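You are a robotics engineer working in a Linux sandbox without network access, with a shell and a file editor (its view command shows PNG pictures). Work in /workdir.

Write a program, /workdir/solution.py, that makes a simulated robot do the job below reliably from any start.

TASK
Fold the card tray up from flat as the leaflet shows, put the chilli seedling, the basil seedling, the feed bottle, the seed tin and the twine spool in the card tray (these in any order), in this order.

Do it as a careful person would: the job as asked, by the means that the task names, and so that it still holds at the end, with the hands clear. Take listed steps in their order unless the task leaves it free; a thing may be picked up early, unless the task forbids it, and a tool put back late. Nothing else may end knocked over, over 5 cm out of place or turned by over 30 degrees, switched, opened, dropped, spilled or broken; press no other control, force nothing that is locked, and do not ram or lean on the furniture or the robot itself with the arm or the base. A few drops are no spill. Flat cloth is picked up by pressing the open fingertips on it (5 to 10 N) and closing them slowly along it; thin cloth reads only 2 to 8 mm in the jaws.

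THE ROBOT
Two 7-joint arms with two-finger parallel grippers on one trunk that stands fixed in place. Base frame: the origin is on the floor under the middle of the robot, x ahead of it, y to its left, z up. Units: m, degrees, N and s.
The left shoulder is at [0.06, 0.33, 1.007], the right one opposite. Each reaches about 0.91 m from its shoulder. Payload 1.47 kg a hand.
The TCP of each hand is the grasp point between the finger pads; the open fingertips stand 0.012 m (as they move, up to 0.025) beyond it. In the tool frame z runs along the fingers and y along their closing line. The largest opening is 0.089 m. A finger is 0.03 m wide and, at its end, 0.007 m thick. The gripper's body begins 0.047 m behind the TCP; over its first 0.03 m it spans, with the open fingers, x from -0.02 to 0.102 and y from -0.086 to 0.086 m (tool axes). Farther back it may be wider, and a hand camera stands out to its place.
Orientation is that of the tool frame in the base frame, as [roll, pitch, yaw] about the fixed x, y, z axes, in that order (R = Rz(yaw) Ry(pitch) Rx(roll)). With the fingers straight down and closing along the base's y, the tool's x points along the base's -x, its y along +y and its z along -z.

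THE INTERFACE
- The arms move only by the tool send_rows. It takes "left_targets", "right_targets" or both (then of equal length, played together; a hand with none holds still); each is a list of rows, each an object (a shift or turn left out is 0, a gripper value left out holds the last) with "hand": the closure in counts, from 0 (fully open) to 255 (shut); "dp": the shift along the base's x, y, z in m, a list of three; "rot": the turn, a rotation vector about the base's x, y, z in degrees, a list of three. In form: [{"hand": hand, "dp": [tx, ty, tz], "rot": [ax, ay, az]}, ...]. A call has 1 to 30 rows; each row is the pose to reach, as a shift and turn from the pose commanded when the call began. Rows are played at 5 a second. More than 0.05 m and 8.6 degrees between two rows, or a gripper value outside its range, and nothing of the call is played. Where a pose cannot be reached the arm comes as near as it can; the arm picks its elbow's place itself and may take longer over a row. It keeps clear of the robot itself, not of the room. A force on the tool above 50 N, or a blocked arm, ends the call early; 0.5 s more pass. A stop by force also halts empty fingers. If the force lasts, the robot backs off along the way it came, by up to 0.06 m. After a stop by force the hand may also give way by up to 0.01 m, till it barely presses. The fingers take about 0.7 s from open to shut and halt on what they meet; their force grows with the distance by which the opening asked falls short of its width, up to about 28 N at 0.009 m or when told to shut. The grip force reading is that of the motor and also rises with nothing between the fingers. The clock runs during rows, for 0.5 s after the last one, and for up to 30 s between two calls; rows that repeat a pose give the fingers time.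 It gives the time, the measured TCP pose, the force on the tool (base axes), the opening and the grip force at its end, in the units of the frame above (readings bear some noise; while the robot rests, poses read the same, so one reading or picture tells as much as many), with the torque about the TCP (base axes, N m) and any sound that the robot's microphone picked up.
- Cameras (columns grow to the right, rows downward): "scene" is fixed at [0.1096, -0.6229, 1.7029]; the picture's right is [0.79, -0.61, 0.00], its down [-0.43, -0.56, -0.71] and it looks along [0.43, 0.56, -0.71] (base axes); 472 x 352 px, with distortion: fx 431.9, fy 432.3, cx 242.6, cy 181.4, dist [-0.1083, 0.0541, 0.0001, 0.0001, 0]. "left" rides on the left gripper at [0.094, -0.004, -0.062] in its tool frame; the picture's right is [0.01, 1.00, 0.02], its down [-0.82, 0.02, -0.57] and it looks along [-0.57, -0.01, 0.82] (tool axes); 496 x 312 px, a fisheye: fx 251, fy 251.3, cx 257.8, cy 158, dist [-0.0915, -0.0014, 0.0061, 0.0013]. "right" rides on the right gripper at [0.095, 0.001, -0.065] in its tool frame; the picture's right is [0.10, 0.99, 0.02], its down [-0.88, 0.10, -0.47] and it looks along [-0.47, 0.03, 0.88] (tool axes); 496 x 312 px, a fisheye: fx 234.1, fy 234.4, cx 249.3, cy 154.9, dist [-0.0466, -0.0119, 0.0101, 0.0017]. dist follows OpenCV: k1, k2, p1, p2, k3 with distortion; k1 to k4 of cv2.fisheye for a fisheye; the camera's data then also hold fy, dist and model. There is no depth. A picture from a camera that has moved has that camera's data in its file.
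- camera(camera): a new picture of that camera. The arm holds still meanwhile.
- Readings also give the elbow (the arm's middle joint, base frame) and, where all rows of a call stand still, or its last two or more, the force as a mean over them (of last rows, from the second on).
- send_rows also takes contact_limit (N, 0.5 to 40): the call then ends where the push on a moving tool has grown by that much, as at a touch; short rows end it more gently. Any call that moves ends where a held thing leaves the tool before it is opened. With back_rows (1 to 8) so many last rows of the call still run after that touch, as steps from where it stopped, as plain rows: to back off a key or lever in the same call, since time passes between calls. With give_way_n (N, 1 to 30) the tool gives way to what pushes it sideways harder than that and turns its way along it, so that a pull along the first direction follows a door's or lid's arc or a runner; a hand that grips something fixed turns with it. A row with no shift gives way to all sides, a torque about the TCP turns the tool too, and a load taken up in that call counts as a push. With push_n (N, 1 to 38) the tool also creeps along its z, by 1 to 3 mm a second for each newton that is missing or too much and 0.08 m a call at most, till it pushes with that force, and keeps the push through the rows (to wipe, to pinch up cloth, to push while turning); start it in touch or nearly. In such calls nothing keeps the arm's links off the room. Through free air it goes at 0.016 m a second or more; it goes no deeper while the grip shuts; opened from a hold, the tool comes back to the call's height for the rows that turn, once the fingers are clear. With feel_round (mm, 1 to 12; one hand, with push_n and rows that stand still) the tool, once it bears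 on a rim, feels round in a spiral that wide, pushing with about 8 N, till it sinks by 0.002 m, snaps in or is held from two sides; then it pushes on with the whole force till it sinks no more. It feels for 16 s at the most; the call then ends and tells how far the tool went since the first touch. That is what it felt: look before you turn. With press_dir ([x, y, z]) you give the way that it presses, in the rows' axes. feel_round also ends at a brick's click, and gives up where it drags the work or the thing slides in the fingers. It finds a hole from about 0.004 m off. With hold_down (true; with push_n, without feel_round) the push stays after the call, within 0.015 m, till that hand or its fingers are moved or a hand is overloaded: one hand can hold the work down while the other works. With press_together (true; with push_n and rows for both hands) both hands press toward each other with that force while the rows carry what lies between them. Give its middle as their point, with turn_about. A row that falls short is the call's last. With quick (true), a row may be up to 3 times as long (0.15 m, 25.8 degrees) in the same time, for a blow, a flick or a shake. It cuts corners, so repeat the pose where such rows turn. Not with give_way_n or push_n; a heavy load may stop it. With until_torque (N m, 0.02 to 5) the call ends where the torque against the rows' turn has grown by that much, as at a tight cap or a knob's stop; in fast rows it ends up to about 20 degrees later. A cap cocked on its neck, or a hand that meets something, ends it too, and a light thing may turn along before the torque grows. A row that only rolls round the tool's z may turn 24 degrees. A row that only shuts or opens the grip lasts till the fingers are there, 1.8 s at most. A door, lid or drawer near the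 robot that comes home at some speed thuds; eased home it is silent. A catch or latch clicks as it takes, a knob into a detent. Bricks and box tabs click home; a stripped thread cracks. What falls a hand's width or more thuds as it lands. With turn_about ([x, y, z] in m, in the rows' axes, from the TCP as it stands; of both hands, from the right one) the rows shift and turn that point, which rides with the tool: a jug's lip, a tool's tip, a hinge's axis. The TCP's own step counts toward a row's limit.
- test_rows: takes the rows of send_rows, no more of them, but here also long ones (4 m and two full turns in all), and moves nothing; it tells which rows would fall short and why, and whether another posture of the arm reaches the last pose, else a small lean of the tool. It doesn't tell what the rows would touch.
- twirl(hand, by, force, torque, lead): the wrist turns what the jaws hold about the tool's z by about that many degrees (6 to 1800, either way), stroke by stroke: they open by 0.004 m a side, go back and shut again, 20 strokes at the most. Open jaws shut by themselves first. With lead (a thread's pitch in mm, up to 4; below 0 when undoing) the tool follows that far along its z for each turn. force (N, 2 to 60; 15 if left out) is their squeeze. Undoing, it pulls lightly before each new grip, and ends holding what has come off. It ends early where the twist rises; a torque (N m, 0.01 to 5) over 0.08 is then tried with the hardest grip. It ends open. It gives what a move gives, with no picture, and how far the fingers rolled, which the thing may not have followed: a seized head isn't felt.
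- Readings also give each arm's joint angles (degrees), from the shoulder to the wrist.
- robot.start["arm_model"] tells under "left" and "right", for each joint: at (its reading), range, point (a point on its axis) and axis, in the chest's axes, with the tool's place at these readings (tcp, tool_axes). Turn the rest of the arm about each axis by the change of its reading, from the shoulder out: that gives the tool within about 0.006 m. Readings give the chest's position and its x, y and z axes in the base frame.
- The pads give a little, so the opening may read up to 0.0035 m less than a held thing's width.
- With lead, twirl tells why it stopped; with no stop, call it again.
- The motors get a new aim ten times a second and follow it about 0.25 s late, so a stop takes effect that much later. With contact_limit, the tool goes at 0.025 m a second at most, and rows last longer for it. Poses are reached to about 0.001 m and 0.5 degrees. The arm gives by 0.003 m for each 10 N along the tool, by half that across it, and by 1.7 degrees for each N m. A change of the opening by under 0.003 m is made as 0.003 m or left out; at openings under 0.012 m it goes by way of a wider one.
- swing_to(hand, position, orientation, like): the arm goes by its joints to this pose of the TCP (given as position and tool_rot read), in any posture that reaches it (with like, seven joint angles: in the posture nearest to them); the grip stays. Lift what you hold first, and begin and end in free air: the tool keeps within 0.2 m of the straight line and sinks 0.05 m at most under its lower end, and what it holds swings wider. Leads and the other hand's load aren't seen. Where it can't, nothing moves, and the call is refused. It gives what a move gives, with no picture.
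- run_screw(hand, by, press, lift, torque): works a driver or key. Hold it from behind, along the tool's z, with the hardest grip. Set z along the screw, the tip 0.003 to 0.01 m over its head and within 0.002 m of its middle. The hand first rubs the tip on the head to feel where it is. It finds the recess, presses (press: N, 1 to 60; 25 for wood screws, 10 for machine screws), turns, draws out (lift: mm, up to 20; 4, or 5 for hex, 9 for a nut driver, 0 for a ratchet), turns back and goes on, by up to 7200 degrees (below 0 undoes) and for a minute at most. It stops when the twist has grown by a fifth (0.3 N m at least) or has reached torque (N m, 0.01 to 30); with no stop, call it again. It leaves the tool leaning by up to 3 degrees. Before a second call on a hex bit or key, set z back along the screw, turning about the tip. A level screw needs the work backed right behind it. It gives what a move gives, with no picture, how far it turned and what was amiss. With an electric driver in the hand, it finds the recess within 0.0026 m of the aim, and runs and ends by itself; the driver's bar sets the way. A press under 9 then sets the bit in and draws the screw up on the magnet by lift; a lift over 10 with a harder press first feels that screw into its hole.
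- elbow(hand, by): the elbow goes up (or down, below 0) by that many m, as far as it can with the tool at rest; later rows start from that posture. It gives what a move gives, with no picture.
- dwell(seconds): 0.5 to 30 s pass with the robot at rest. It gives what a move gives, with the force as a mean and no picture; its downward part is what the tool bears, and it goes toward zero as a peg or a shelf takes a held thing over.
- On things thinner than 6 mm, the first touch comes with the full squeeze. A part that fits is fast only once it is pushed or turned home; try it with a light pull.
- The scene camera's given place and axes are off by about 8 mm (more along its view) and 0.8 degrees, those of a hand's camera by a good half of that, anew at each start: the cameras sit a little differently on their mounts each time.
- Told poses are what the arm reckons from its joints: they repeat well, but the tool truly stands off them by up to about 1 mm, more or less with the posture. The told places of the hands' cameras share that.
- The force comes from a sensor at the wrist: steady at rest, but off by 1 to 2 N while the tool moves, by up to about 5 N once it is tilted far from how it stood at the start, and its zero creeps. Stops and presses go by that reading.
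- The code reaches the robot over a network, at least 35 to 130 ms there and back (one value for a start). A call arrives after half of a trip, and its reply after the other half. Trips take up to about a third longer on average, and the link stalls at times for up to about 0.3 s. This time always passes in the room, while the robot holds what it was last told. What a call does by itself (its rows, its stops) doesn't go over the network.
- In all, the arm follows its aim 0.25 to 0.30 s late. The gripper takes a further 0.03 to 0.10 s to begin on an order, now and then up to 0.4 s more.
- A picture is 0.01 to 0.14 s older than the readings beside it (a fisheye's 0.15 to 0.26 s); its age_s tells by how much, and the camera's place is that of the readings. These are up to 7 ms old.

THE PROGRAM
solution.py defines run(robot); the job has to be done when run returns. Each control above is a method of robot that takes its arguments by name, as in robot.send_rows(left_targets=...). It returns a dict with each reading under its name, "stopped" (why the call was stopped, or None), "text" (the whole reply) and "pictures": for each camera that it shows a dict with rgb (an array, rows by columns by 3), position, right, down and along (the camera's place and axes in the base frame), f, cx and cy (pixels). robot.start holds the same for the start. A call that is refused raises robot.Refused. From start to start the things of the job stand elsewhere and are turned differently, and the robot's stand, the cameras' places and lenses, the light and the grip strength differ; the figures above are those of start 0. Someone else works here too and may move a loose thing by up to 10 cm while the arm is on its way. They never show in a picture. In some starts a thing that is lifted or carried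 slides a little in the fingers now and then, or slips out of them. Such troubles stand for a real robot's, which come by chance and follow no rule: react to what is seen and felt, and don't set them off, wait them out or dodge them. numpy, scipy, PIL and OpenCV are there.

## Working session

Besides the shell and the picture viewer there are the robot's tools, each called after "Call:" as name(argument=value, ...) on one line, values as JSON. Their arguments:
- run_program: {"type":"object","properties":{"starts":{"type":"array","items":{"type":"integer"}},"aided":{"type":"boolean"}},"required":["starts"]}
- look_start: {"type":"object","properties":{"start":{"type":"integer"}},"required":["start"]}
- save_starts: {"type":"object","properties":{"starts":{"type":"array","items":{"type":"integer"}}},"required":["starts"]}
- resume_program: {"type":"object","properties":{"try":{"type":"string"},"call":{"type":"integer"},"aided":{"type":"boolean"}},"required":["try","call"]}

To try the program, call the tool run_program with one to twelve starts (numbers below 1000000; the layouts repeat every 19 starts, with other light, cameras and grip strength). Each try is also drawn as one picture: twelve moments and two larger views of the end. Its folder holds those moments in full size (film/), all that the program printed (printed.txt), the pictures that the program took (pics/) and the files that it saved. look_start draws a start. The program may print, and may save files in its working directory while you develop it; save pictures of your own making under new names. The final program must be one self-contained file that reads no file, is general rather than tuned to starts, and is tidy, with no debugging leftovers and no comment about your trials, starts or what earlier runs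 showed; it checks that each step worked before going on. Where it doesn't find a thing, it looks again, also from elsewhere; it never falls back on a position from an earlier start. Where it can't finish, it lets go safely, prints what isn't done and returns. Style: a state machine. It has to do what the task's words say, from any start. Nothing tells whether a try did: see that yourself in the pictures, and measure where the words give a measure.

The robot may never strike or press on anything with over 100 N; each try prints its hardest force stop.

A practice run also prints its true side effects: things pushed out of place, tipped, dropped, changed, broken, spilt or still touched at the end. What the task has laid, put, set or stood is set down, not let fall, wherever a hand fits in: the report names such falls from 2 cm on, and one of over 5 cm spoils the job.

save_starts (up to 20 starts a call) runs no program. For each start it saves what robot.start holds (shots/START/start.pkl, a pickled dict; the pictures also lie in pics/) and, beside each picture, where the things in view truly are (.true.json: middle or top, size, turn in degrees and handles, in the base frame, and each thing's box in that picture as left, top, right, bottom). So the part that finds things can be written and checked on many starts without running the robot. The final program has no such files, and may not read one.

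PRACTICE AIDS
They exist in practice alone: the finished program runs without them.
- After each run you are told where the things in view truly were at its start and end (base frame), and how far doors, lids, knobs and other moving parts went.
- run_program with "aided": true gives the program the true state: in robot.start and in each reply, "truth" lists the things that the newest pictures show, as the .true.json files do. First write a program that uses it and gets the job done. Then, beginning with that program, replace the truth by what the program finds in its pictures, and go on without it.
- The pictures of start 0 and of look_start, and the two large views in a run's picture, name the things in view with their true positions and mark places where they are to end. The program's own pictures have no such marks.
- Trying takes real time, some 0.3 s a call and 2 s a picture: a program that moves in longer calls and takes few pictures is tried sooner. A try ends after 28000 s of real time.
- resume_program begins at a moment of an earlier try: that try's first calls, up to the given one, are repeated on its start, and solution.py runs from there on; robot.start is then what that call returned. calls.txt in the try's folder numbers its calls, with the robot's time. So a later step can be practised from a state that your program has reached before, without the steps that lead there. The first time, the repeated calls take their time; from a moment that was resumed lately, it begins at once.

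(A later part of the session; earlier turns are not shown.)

```bash
cd /workdir && ls -la . src dev && cat src/00_head.py src/10_arm.py
```

```text
.:
total 64
drwxr-xr-x 10 agent agent  4096 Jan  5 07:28 .
drwxr-xr-x 22 root  root   4096 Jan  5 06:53 ..
drwxr-xr-x  2 agent agent  4096 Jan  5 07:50 __pycache__
drwxr-xr-x  2 agent agent  4096 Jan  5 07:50 dev
drwxr-xr-x  2 agent agent  4096 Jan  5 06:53 pics
drwxr-xr-x 15 agent agent  4096 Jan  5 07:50 runs
drwxr-xr-x 21 agent agent  4096 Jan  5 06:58 shots
-rw-r--r--  1 agent agent 18575 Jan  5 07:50 solution.py
drwxr-xr-x  2 agent agent  4096 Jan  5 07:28 src
drwxr-xr-x  3 agent agent  4096 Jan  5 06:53 start0
-rw-r--r--  1 agent agent   285 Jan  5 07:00 tr.py
drwxr-xr-x  2 agent agent  4096 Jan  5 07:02 v

dev:
total 68
drwxr-xr-x  2 agent agent 4096 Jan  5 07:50 .
drwxr-xr-x 10 agent agent 4096 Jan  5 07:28 ..
-rwxr-xr-x  1 agent agent   44 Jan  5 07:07 L
-rw-r--r--  1 agent agent  842 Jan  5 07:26 cam.py
-rw-r--r--  1 agent agent 3450 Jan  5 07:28 dbg.py
-rw-r--r--  1 agent agent  760 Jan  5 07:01 e1.py
-rw-r--r--  1 agent agent 1773 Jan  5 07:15 e2.py
-rw-r--r--  1 agent agent  927 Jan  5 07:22 e3.py
-rw-r--r--  1 agent agent  444 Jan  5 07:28 e4.py
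-rw-r--r--  1 agent agent  457 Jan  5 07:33 e5.py
-rw-r--r--  1 agent agent  710 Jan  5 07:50 e6.py
-rw-r--r--  1 agent agent 5520 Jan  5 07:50 f1.py
-rw-r--r--  1 agent agent 6651 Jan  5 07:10 lib0.py
-rwxr-xr-x  1 agent agent  108 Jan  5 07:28 mk
-rw-r--r--  1 agent agent  603 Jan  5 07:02 mont.py

src:
total 20
drwxr-xr-x  2 agent agent 4096 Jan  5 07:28 .
drwxr-xr-x 10 agent agent 4096 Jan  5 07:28 ..
-rw-r--r--  1 agent agent 1154 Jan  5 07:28 00_head.py
-rw-r--r--  1 agent agent 7741 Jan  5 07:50 10_arm.py
"""Fold a roll-end card tray from its flat blank and pack five small things into it."""
import math

import cv2
import numpy as np
from scipy import ndimage, optimize
from scipy.spatial.transform import Rotation

X, Y, Z = np.eye(3)
HANDS = ("left", "right")


class Trouble(Exception):
    """A step did not come out as it should."""


def sind(a):
    return np.sin(np.radians(a))


def cosd(a):
    return np.cos(np.radians(a))


def unit(v):
    v = np.asarray(v, float)
    return v / np.linalg.norm(v)


def turn(axis, degrees):
    return Rotation.from_rotvec(unit(axis) * math.radians(degrees)).as_matrix()


def turn_between(a, b):
    """The rotation vector, in degrees, that takes orientation a to b."""
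    return np.degrees(Rotation.from_matrix(b @ a.T).as_rotvec())


def upright(azimuth):
    """Fingers straight down, the hand's camera toward this compass angle."""
    x = np.array([cosd(azimuth), sind(azimuth), 0.0])
    return np.column_stack([x, np.cross(-Z, x), -Z])


def leaning(rot, toward, degrees):
    """The orientation with the wrist tipped toward a level direction."""
    return turn(np.cross(Z, toward), degrees) @ rot


# ---------------------------------------------------------------- arms

OPEN = 0.089
FINGER_HALF_WIDTH = 0.015
FINGER_END = 0.006
JOINT_STIFFNESS = np.array([1500, 1500, 1000, 1000, 1000, 800, 800])  # N m per radian


def tip_length(width):
    """How far the fingertips stand beyond the TCP: they swing on 55 mm links."""
    return math.sqrt(0.055 ** 2 - (width / 2 - 0.009) ** 2) - 0.0293


class Kinematics:
    """One arm's joint model, to judge reach and to pick elbow-up postures."""

    def __init__(self, start, hand):
        model, chest = start["arm_model"][hand], np.array(start["chest position"])
        self.at, self.range = np.radians(model["at"]), np.radians(model["range"])
        self.points = np.array(model["point"]) + chest
        self.axes = np.array([unit(a) for a in model["axis"]])
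        self.cross = [np.cross(np.eye(3), a) for a in self.axes]
        self.tcp, self.rot = np.array(model["tcp"]) + chest, np.array(model["tool_axes"]).T
        self.shoulder = self.points[0]

    def forward(self, q):
        rot, shift, points, axes = np.eye(3), np.zeros(3), [], []
        for point, axis, k, d in zip(self.points, self.axes, self.cross, q - self.at):
            points.append(rot @ point + shift)
            axes.append(rot @ axis)
            step = np.eye(3) + math.sin(d) * k + (1 - math.cos(d)) * k @ k
            shift, rot = shift + rot @ (point - step @ point), rot @ step
        return rot @ self.tcp + shift, rot @ self.rot, np.array(points), np.array(axes)

    def posture(self, pos, rot):
        """Joint angles in degrees for this pose, or None where it is out of reach."""
        wrist = pos - 0.25 * rot[:, 2] - self.shoulder
        q = np.array([self.axes[0, 2] * math.atan2(wrist[1], wrist[0]), 0.3, 0, 1.5, 0, 1.2, 0])
        centring = np.array([0, 0, 0.3, 0, 0.1, 0, 0])
        for i in range(45):
            at, at_rot, points, axes = self.forward(q)
            error = np.r_[pos - at, 0.3 * np.radians(turn_between(at_rot, rot))]
            jac = np.vstack([np.cross(axes, at - points).T, 0.3 * axes.T])
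            inverse = jac.T @ np.linalg.inv(jac @ jac.T + 4e-4 * np.eye(6))
            dq = inverse @ error
            if i < 32:
                dq -= (np.eye(7) - inverse @ jac) @ (centring * q)
            q = q + dq / max(1, np.abs(dq).max() / 0.4)
            q[6] = (q[6] + math.pi) % (2 * math.pi) - math.pi
            q[:6] = np.clip(q[:6], self.range[:6, 0] + 0.03, self.range[:6, 1] - 0.03)
        return np.degrees(q) if np.linalg.norm(error) < 5e-4 else None

    def reaches(self, pos, rot, spare=0.02):
        return self.posture(pos + spare * unit((pos - self.shoulder) * [1, 1, 0]), rot) is not None


class Arm:
    """One arm. Its places are those of the point midway between the fingertips' ends."""

    def __init__(self, rig, hand):
        self.rig, self.hand = rig, hand
        self.model = Kinematics(rig.robot.start, hand)
        self.opening = self.read("width")
        self.aim = self.tcp()
        self.pressing = False

    def read(self, name):
        return self.rig.reply[f"{self.hand}_{name}"]

    def tcp(self):
        rot = Rotation.from_euler("xyz", self.read("tool_rot"), degrees=True).as_matrix()
        return np.array(self.read("position")), rot

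    def force(self):
        return np.array(self.read("ft_force"))

    def tip(self):
        pos, rot = self.tcp()
        return pos + rot[:, 2] * tip_length(self.read("width"))

    def aimed_tip(self):
        return self.aim[0] + self.aim[1][:, 2] * tip_length(self.opening)

    def give(self, force):
        """How far the fingertips yield to a force: aiming that far beyond a contact exerts it."""
        _, _, points, axes = self.model.forward(np.radians(self.read("joint angles")))
        levers = np.cross(axes, self.tip() - points)
        return levers.T @ (levers @ force / JOINT_STIFFNESS)

    def _rows(self, way, step):
        tip, rot, width = self.aimed_tip(), self.aim[1], self.opening
        for to_tip, to_rot, to_width in way:
            to_tip = tip if to_tip is None else np.asarray(to_tip, float)
            to_rot = rot if to_rot is None else to_rot
            to_width = width if to_width is None else float(np.clip(to_width, 0, OPEN))
            spin = turn_between(rot, to_rot)
            count = max(1, math.ceil(np.linalg.norm(to_tip - tip) / step),
                        math.ceil(np.linalg.norm(spin) / 8), math.ceil(abs(to_width - width) / step))
            for part in np.arange(1, count + 1) / count:
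                r = Rotation.from_rotvec(np.radians(spin) * part).as_matrix() @ rot
                w = width + (to_width - width) * part
                yield tip + (to_tip - tip) * part - r[:, 2] * tip_length(w), r, w
            tip, rot, width = to_tip, to_rot, to_width

    def follow(self, way, step=0.035, **options):
        """Go through (place, orientation, opening) points; None keeps the last. Tells why it stopped."""
        rows = list(self._rows(way, step))
        if self.pressing:
            self.aim, self.pressing = self.tcp(), False
        for first in range(0, len(rows), 30):
            part, targets = rows[first:first + 30], []
            for pos, rot, width in part:
                row = {"dp": (pos - self.aim[0]).tolist(), "rot": turn_between(self.aim[1], rot).tolist()}
                if width != self.opening:
                    row["hand"], self.opening = round(255 * (1 - width / OPEN)), width
                targets.append(row)
            reply = self.rig.call("send_rows", **{self.hand + "_targets": targets}, **options)
            self.aim = part[-1][:2]
            adrift = np.linalg.norm(self.force()) < 1.0 and np.linalg.norm(self.tcp()[0] - self.aim[0]) > 0.002
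            if reply["stopped"] or adrift or "push_n" in options:
                self.aim = self.tcp()
            if reply["stopped"]:
                return reply["stopped"]
        return None

    def go(self, tip=None, rot=None, width=None, **options):
        return self.follow([(tip, rot, width)], **options)

    def shift(self, by, **options):
        return self.go(self.aimed_tip() + by, **options)

    def swing(self, tip, rot):
        """Go by the joints, through free air, into the elbow-up posture for a pose."""
        pos = tip - rot[:, 2] * tip_length(self.opening)
        like = self.model.posture(pos, rot)
        if like is None:
            raise Trouble(f"the {self.hand} arm cannot reach {np.round(tip, 2)}")
        self.rig.call("swing_to", hand=self.hand, position=pos.tolist(), like=like.tolist(),
                      orientation=Rotation.from_matrix(rot).as_euler("xyz", degrees=True).tolist())
        self.aim = self.tcp()

    def touch_down(self, depth, force=2.0):
        """Go down gently until the fingers bear on something; gives their height there."""
        if not self.shift(-depth * Z, step=0.002, contact_limit=force):
            raise Trouble(f"the {self.hand} hand felt nothing under it")
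        return self.tip()[2]

    def press_down(self, force):
        self.shift(self.give(-force * Z), step=0.004)
        st(self,'  pre')
        self.follow([(None, None, None)] * 5, push_n=force, hold_down=True, press_dir=[0, 0, -1])
        self.pressing = True


class Rig:
    """The robot and its newest readings."""

    def __init__(self, robot):
        self.robot, self.reply = robot, robot.start
        self.clicks = 0
        self.left, self.right = (Arm(self, hand) for hand in HANDS)

    def call(self, control, **arguments):
        reply = getattr(self.robot, control)(**arguments)
        if "left_position" in reply:
            self.reply = reply
        self.clicks += "click" in reply["text"].lower()
        return reply
```

```bash
cd /workdir && cat dev/dbg.py dev/f1.py dev/e6.py dev/mk dev/cam.py; cat runs/014*/log.txt 2>/dev/null | head -80; ls runs
```

```text
ARM= {'arm_model': {'left': {'at': [50.56, -14.46, -23.06, 117.54, -5.78, 75.85, -150.41], 'range': [[-175.0, 175.0], [-116.0, 118.0], [-175.0, 175.0], [-3.0, 181.0], [-175.0, 175.0], [-95.0, 178.0], [-175.0, 175.0]], 'point': [[0.06, 0.33, 0.0], [0.06, 0.33, 0.0], [0.0135, 0.3865, 0.2837], [0.0591, 0.3635, 0.2958], [0.3682, 0.1971, 0.287], [0.3682, 0.1971, 0.287], [0.4344, 0.1595, 0.1901]], 'axis': [[0.0, 0.0, -1.0], [0.7723, 0.6353, 0.0], [0.1587, -0.1929, -0.9683], [0.4696, 0.8774, -0.0978], [-0.8435, 0.4786, 0.2439], [0.4935, 0.8698, -0.0002], [-0.0004, 0.0004, 1.0]], 'slides': [False, False, False, False, False, False, False], 'tcp': [0.4344, 0.1595, 0.0403], 'tool_axes': [[-1.0, -0.0003, -0.0004], [-0.0003, 1.0, -0.0004], [0.0004, -0.0004, -1.0]]}, 'right': {'at': [-30.99, 8.5, -9.66, 104.61, 1.54, 67.05, 138.81], 'range': [[-175.0, 175.0], [-116.0, 118.0], [-175.0, 175.0], [-3.0, 181.0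], [-175.0, 175.0], [-95.0, 178.0], [-175.0, 175.0]], 'point': [[0.06, -0.33, 0.0], [0.06, -0.33, 0.0], [0.0971, -0.3523, 0.2898], [0.1365, -0.3862, 0.2821], [0.398, -0.612, 0.2197], [0.398, -0.612, 0.2197], [0.4552, -0.662, 0.1227]], 'axis': [[0.0, 0.0, 1.0], [0.5149, 0.8573, 0.0], [0.1267, -0.0761, 0.989], [0.6499, 0.7596, -0.0248], [0.6932, -0.6058, -0.3905], [0.658, 0.753, -0.0001], [-0.0005, 0.0003, -1.0]], 'slides': [False, False, False, False, False, False, False], 'tcp': [0.4551, -0.662, -0.0271], 'tool_axes': [[-1.0, -0.0008, 0.0005], [-0.0008, 1.0, 0.0003], [-0.0005, 0.0003, -1.0]]}}, 'chest position': [-0.0, -0.0002, 1.0071]}
import pickle, traceback
np.set_printoptions(precision=4,suppress=True,linewidth=200)
_log=open('log.txt','w'); _full=open('full.txt','w'); TR={}; NC=[0]
def log(*a):
    s=' '.join(str(x) for x in a)+'\n'; _log.write(s); _log.flush(); _full.write('## '+s)
print=log
def _note(rep):
    for t in rep.get('truth') or []: TR[t['name']]=t
def angles():
    return ' '.join('%s=%.0f'%(''.join(w[0] for w in n.split()[2:]),t['now']) for n,t in sorted(TR.items()) if abs(t.get('now',0))>1.5)
def tinfo():
    t=TR.get('card tray',{}); return '%s %s %s t%s'%(angles(),t.get('centre'),t.get('yaw'),t.get('tilt'))
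_call=Rig.call
def _dcall(self,control,**a):
    rep=_call(self,control,**a); _note(rep); NC[0]+=1
    extra=[l for l in rep['text'].split('\n') if not l.startswith(('left','right','chest','clock'))]
    h='left' if 'left_targets' in a or a.get('hand')=='left' or a.get('camera')=='left' else 'right'
    r=self.reply
    _full.write('%d %s %s t=%s p%s F%s w%s g%s q%s | %s %s\n'%(NC[0],control,h,r['clock'],getattr(self,h).tip(),r[h+'_ft_force'],r[h+'_width'],r[h+'_finger_force'],np.round(r[h+'_joint angles']).astype(int),tinfo(),extra if control!='camera' else ''));_full.flush()
    if control=='camera':
        pickle.dump({'pic':rep['pictures'][a['camera']],'cam':a['camera'],'truth':rep.get('truth'),'reply':{k:v for k,v in r.items() if k!='pictures'}},open('p%03d.pkl'%NC[0],'wb'))
    elif extra and 'as much as was asked' not in extra[0]: log('  [%d]'%NC[0],h,[e[:220] for e in extra])
    return rep
Rig.call=_dcall
def st(arm,tag=''):
    log('[%d]'%NC[0],tag,arm.hand[0],arm.tip(),'F',arm.force(),'w',arm.read('width'),'|',tinfo())
def devrig(robot,n0=0):
    NC[0]=n0
    if 'arm_model' not in robot.start: robot.start.update(ARM)
    if 'left_position' not in robot.start:
        robot.start.update(robot.dwell(seconds=0.5)); NC[0]+=1
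    _note(robot.start); return Rig(robot)
class TT:
    def __init__(s,h,z0): s.h=h; s.z0=z0; s.update()
    def update(s):
        t=TR['card tray']; s.L,s.W=t['size'][:2]; s.yaw=t['yaw']+90; s.o=np.array([*t['centre'][:2],s.z0]); s.R=turn(Z,s.yaw); s.x,s.y=s.R[:,0],s.R[:,1]
    def at(s,x,y,z): return s.o+s.R@[x,y,z]
    def loc(s,p): return s.R.T@(p-s.o)
def rise(arm,t,z=0.1):
    p=arm.tip(); arm.go([p[0],p[1],max(p[2],t.z0+z)])

def hold(arm,t,x,y,force,lean=14):
    s=1 if arm.hand=='left' else -1
    R=leaning(upright(t.yaw+90*s),s*t.y,lean)
    rise(arm,t)
    arm.follow([(t.at(x,y,0.1),R,0),(t.at(x,y,0.013),None,None)]); arm.touch_down(0.02); arm.press_down(force); st(arm,'hold'); t.update()
def away(arm,t):
    s=1 if arm.hand=='left' else -1
    p=arm.tip(); arm.follow([([p[0],p[1],t.z0+0.13],None,None),(t.at(0,s*0.17,0.14),upright(t.yaw+90*s),None)]); t.update()
def lift_edge(arm,t,hinge,out,R,length,top,N,half=FINGER_END,squeeze=0.008):
    e=hinge+out*(length+half+0.007)
    rise(arm,t); arm.follow([(e+0.1*Z,R,0),(e+0.006*Z,None,None)]); z=arm.touch_down(0.02)
    if z>t.z0+0.0015: raise Trouble('on card')
    p=arm.aimed_tip()
    arm.follow([(p+arm.give(-3*Z-1.5*out),None,None),(p-0.007*out+arm.give(-3*Z-2*out),None,None),(p-0.008*out+arm.give(-4*Z-0.8*N*out),None,None)],step=0.003); st(arm,'  load')
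    for i in range(4):
        f=arm.force(); need=N-f@out
        if need<2: break
        arm.shift(arm.give(-out*need+Z*(f[2]-3))-out*need*0.0004,step=0.003); st(arm,'  load')
    else: 
        if N-arm.force()@out>5: raise Trouble('no load')
    p0=arm.aimed_tip()+arm.give(arm.force()); T=0.28*N
    def P(a):
        rad=out*cosd(a)+Z*sind(a); tan=Z*cosd(a)-out*sind(a)
        return p0+length*(rad-out)+arm.give(-N*rad*(1-a/300)+T*tan)
    cuts=[a for a in (0,20,50,80) if a<top]+[top]
    for a0,a1 in zip(cuts,cuts[1:]):
        arm.follow([(P(a),None,None) for a in np.arange(a0+5,a1+.1,5)]); st(arm,f'  lift {a1}')
    arm.shift(0.04*Z+0.01*out,step=0.008); st(arm,'released'); t.update()
def overfold(arm,t,s,y,top,wait=0,r=0.042):
    def P(a): return t.at(s*(t.W/2+r*cosd(a)+0.0015*sind(a)+FINGER_END),y,0.0015+r*sind(a)-0.0015*cosd(a))
    rise(arm,t,0.08); e=t.W/2+t.h+0.015
    arm.follow([(t.at(s*e,y,0.08),None,None),(t.at(s*e,y,0.01),None,None)])
    arm.follow([(t.at(s*(t.W/2+0.011+t.h*cosd(a)),y,t.h*sind(a)-0.018),None,None) for a in range(30,90,10)]+[(P(a),None,None) for a in range(90,top+1,5)],step=0.012); st(arm,f'over {top}')
    if wait: arm.rig.call('dwell',seconds=wait); st(arm,'  held')
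    arm.follow([(P(a),None,None) for a in range(top,89,-10)]+[(t.at(s*(t.W/2+0.04),y,0.04),None,None)],step=0.01); st(arm,'  free'); t.update()
def ear(arm,t,s,e,r=0.038,z=0.022,wait=0,w=0.05):
    R=upright(t.yaw+90*e); hy=t.L/2-0.003
    def P(a):
        d=np.array([-s*sind(a),e*cosd(a),0]); n=np.array([s*cosd(a),e*sind(a),0])
        return t.at(*(np.array([s*(t.W/2+0.005+w/2),e*hy,z])+r*d+n*(0.0015+0.005*abs(n[0])+0.015*abs(n[1]))))
    def Q(pad,w): return (t.at(s*(t.W/2+pad-w/2),e*(hy-0.036),z),None,w)
    rise(arm,t,0.08); p=t.at(s*(t.W/2+0.045+w/2),e*(t.L/2+r),z)
    arm.follow([(p+0.06*Z,R,w),(p,None,None)])
    arm.follow([(P(a),None,None) for a in range(0,141,10)],step=0.015); st(arm,'ear 140')
    arm.follow([Q(0.008,0.032),Q(0.002,0.02),Q(0.001,0.008)]+[(None,None,None)]*2,step=0.006); st(arm,'  pinch')
    arm.follow([Q(0.008,0.032)]+[(P(a),None,w) for a in range(140,99,-20)]+[(P(100)+0.06*Z,None,None)],step=0.012); st(arm,'  free'); t.update()
def raise_end(arm,t,e):
    R=upright(t.yaw); out=e*t.y; m=t.L/2+t.h+0.002
    lift_edge(arm,t,t.at(0,e*m,0),out,R,t.h+0.002,100,11,squeeze=0.006)
    l=t.h+0.002; w=0.045
    arm.follow([(t.at(0,e*(m+l+0.008-w/2),0.08),None,0.07),(t.at(0,e*(m+l+0.008-0.035),0.012),None,None)])
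    arm.follow([(t.at(0,e*(m+0.0015+l*cosd(a)-w/2),l*sind(a)-0.024),None,w) for a,w in ((40,0.05),(55,0.04),(70,0.03),(80,0.022),(90,0.014))]+[(t.at(0,e*m,l-0.024),None,0),(None,None,None)],step=0.008); st(arm,'pinched')
    for a0,a1 in ((0,30),(30,60),(60,90)):
        arm.follow([(t.at(0,e*(t.L/2+(t.h+0.002)*cosd(a)),l-0.024+(t.h+0.002)*sind(a)),None,None) for a in range(a0+6,a1+1,6)]); st(arm,f'  raise {a1}')
    arm.rig.call('camera',camera=arm.hand)
    arm.go(t.at(0,e*(t.L/2+0.03),0.10),None,0.05,step=0.008); arm.shift(0.04*Z); st(arm,'  free'); t.update()
def roll(arm,t,e):
    R0=upright(t.yaw); out=e*t.y; h=t.h
    def O(u,z,lean,w):
        "outer pad's end at u (inward), z"
        return (t.at(0,e*(t.L/2-u-w/2*cosd(lean)),z+w/2*sind(lean)),leaning(R0,out,lean),w)
    def I(u,z,lean,w): return O(u-w*cosd(lean),z-w*sind(lean),lean,w)
    rise(arm,t,0.13); w=0.055
    arm.follow([I(-0.10,0.13,0,0),I(-0.10,0.055,0,0)]); st(arm,'behind')
    arm.follow([I(-0.05,0.075,10,0),I(-0.01,h+0.035,20,0)],step=0.01); st(arm,' up')
    arm.follow([I(0.0,h+0.035,25,w),I(0.015,h+0.03,25,w)],step=0.008); st(arm,' over')
    arm.follow([I(0.028,h+0.012,25,w)],step=0.006); st(arm,' down')
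    arm.follow([O(-0.002,h-0.014,25,w)],step=0.006); st(arm,' A'); arm.rig.call('camera',camera=arm.hand)
    arm.follow([O(-0.002,h-0.022,10,0.045)],step=0.005); st(arm,' B')
    arm.follow([O(-0.002,h-0.032,0,0.032)],step=0.005); st(arm,' C')
    arm.follow([O(-0.002,h-0.04,0,0.018)],step=0.005); st(arm,' D')
    arm.follow([O(-0.0015,h-0.04,0,0.009)],step=0.005); st(arm,' E')
    arm.go(width=0.003); st(arm,' F'); arm.rig.call('camera',camera=arm.hand)
    arm.go(width=0.03); st(arm,' open'); rise(arm,t,0.13); st(arm,' free'); t.update()
def run(robot):
  try:
    g=devrig(robot); t=TT(0.056,0.7336); l,r=g.left,g.right
    l.swing(t.at(-0.1,0.1,0.2),upright(90)); r.swing(t.at(0,-0.2,0.2),upright(-90))
    g.call('camera',camera='left')
    for s in (-1,1):
        hold(r,t,-s*0.025,-0.04,35)
        lift_edge(l,t,t.at(s*t.W/2,-0.01,0),s*t.x,upright(t.yaw+90),t.h,80,17)
        overfold(l,t,s,0.06,150,6)
        away(l,t)
    hold(r,t,0,-0.04,15)
    for s in (-1,1): ear(l,t,s,1)
    away(l,t); away(r,t); g.call('camera',camera='left'); hold(l,t,0,0.03,22,10)
    for s in (-1,1): ear(r,t,s,-1)
    raise_end(r,t,-1)
    roll(r,t,-1)
    away(r,t); away(l,t); g.call('camera',camera='left')
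  except Exception: log(traceback.format_exc())
#!/bin/bash
cd /workdir; cat src/[0-8]*.py dev/dbg.py "$@" > solution.py; python3 -m py_compile solution.py
import numpy as np, cv2
def project(c,P):
    d=np.asarray(P,float)-c['position']
    x,y,z=d@c['right'],d@c['down'],d@c['along']; k=c['dist']
    if c['model']=='fisheye':
        r=np.hypot(x,y)+1e-12; t=np.arctan2(r,z); t2=t*t
        s=t*(1+t2*(k[0]+t2*(k[1]+t2*(k[2]+t2*k[3]))))/r; u,v=x*s,y*s; ok=t<1.15
    else:
        zz=np.maximum(z,1e-3);x,y=x/zz,y/zz; r2=x*x+y*y; s=1+r2*(k[0]+r2*(k[1]+r2*k[4]))
        u=x*s+2*k[2]*x*y+k[3]*(r2+2*x*x); v=y*s+k[2]*(r2+2*y*y)+2*k[3]*x*y; ok=(z>0)&(r2<1.2)
    return np.where(ok,c['f']*u+c['cx'],-9),np.where(ok,c['fy']*v+c['cy'],-9)
def ortho(c,z,x0=0.1,x1=1.1,y0=-0.45,y1=0.65,res=0.003):
    xs=np.arange(x1,x0,-res); ys=np.arange(y1,y0,-res)
    Yg,Xg=np.meshgrid(ys,xs); u,v=project(c,np.dstack([Xg,Yg,Xg*0+z]))
    return cv2.remap(c['rgb'],u.astype('f4'),v.astype('f4'),cv2.INTER_LINEAR)
[7]   pre r [0.5294 0.1645 0.7392] F [ 3.2  3.5 17.8] w 0.0 |  [0.505, 0.205, 0.735] -90.0 t0
[8] hold r [0.5294 0.1645 0.739 ] F [-5.  -5.2 35.6] w 0.0 |  [0.505, 0.205, 0.735] -90.0 t0
[12]   load l [0.3711 0.195  0.7333] F [-7.6  0.3  0.7] w 0.0 |  [0.505, 0.205, 0.735] -90.0 t0
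[13]   load l [0.375  0.1956 0.7338] F [-12.2   2.9  -0.3] w 0.0 |  [0.508, 0.205, 0.735] -90.0 t0
[14]   load l [0.378  0.1952 0.7344] F [-12.3   3.1  -0.1] w 0.0 |  [0.512, 0.204, 0.735] -90.0 t0
[15]   load l [0.3792 0.1955 0.7338] F [-14.2   3.5   0.8] w 0.0 |  [0.513, 0.204, 0.735] -90.0 t0
[16]   load l [0.3923 0.1927 0.7391] F [ 0.   0.  -0.1] w 0.0 |  [0.513, 0.204, 0.735] -90.0 t0
Traceback (most recent call last):
  File "solution.py", line 343, in run
    lift_edge(l,t,t.at(s*t.W/2,-0.01,0),s*t.x,upright(t.yaw+90),t.h,80,17)
    ~~~~~~~~~^^^^^^^^^^^^^^^^^^^^^^^^^^^^^^^^^^^^^^^^^^^^^^^^^^^^^^^^^^^^^
  File "solution.py", line 281, in lift_edge
    if N-arm.force()@out>5: raise Trouble('no load')
                            ^^^^^^^^^^^^^^^^^^^^^^^^
<run_path>.Trouble: no load

002_start8
003_start8
004_start8
005_start8
006_start8
007_start8
008_start8
009_start8
010_start8
011_start8
012_start8
013_start8
014_start8
```

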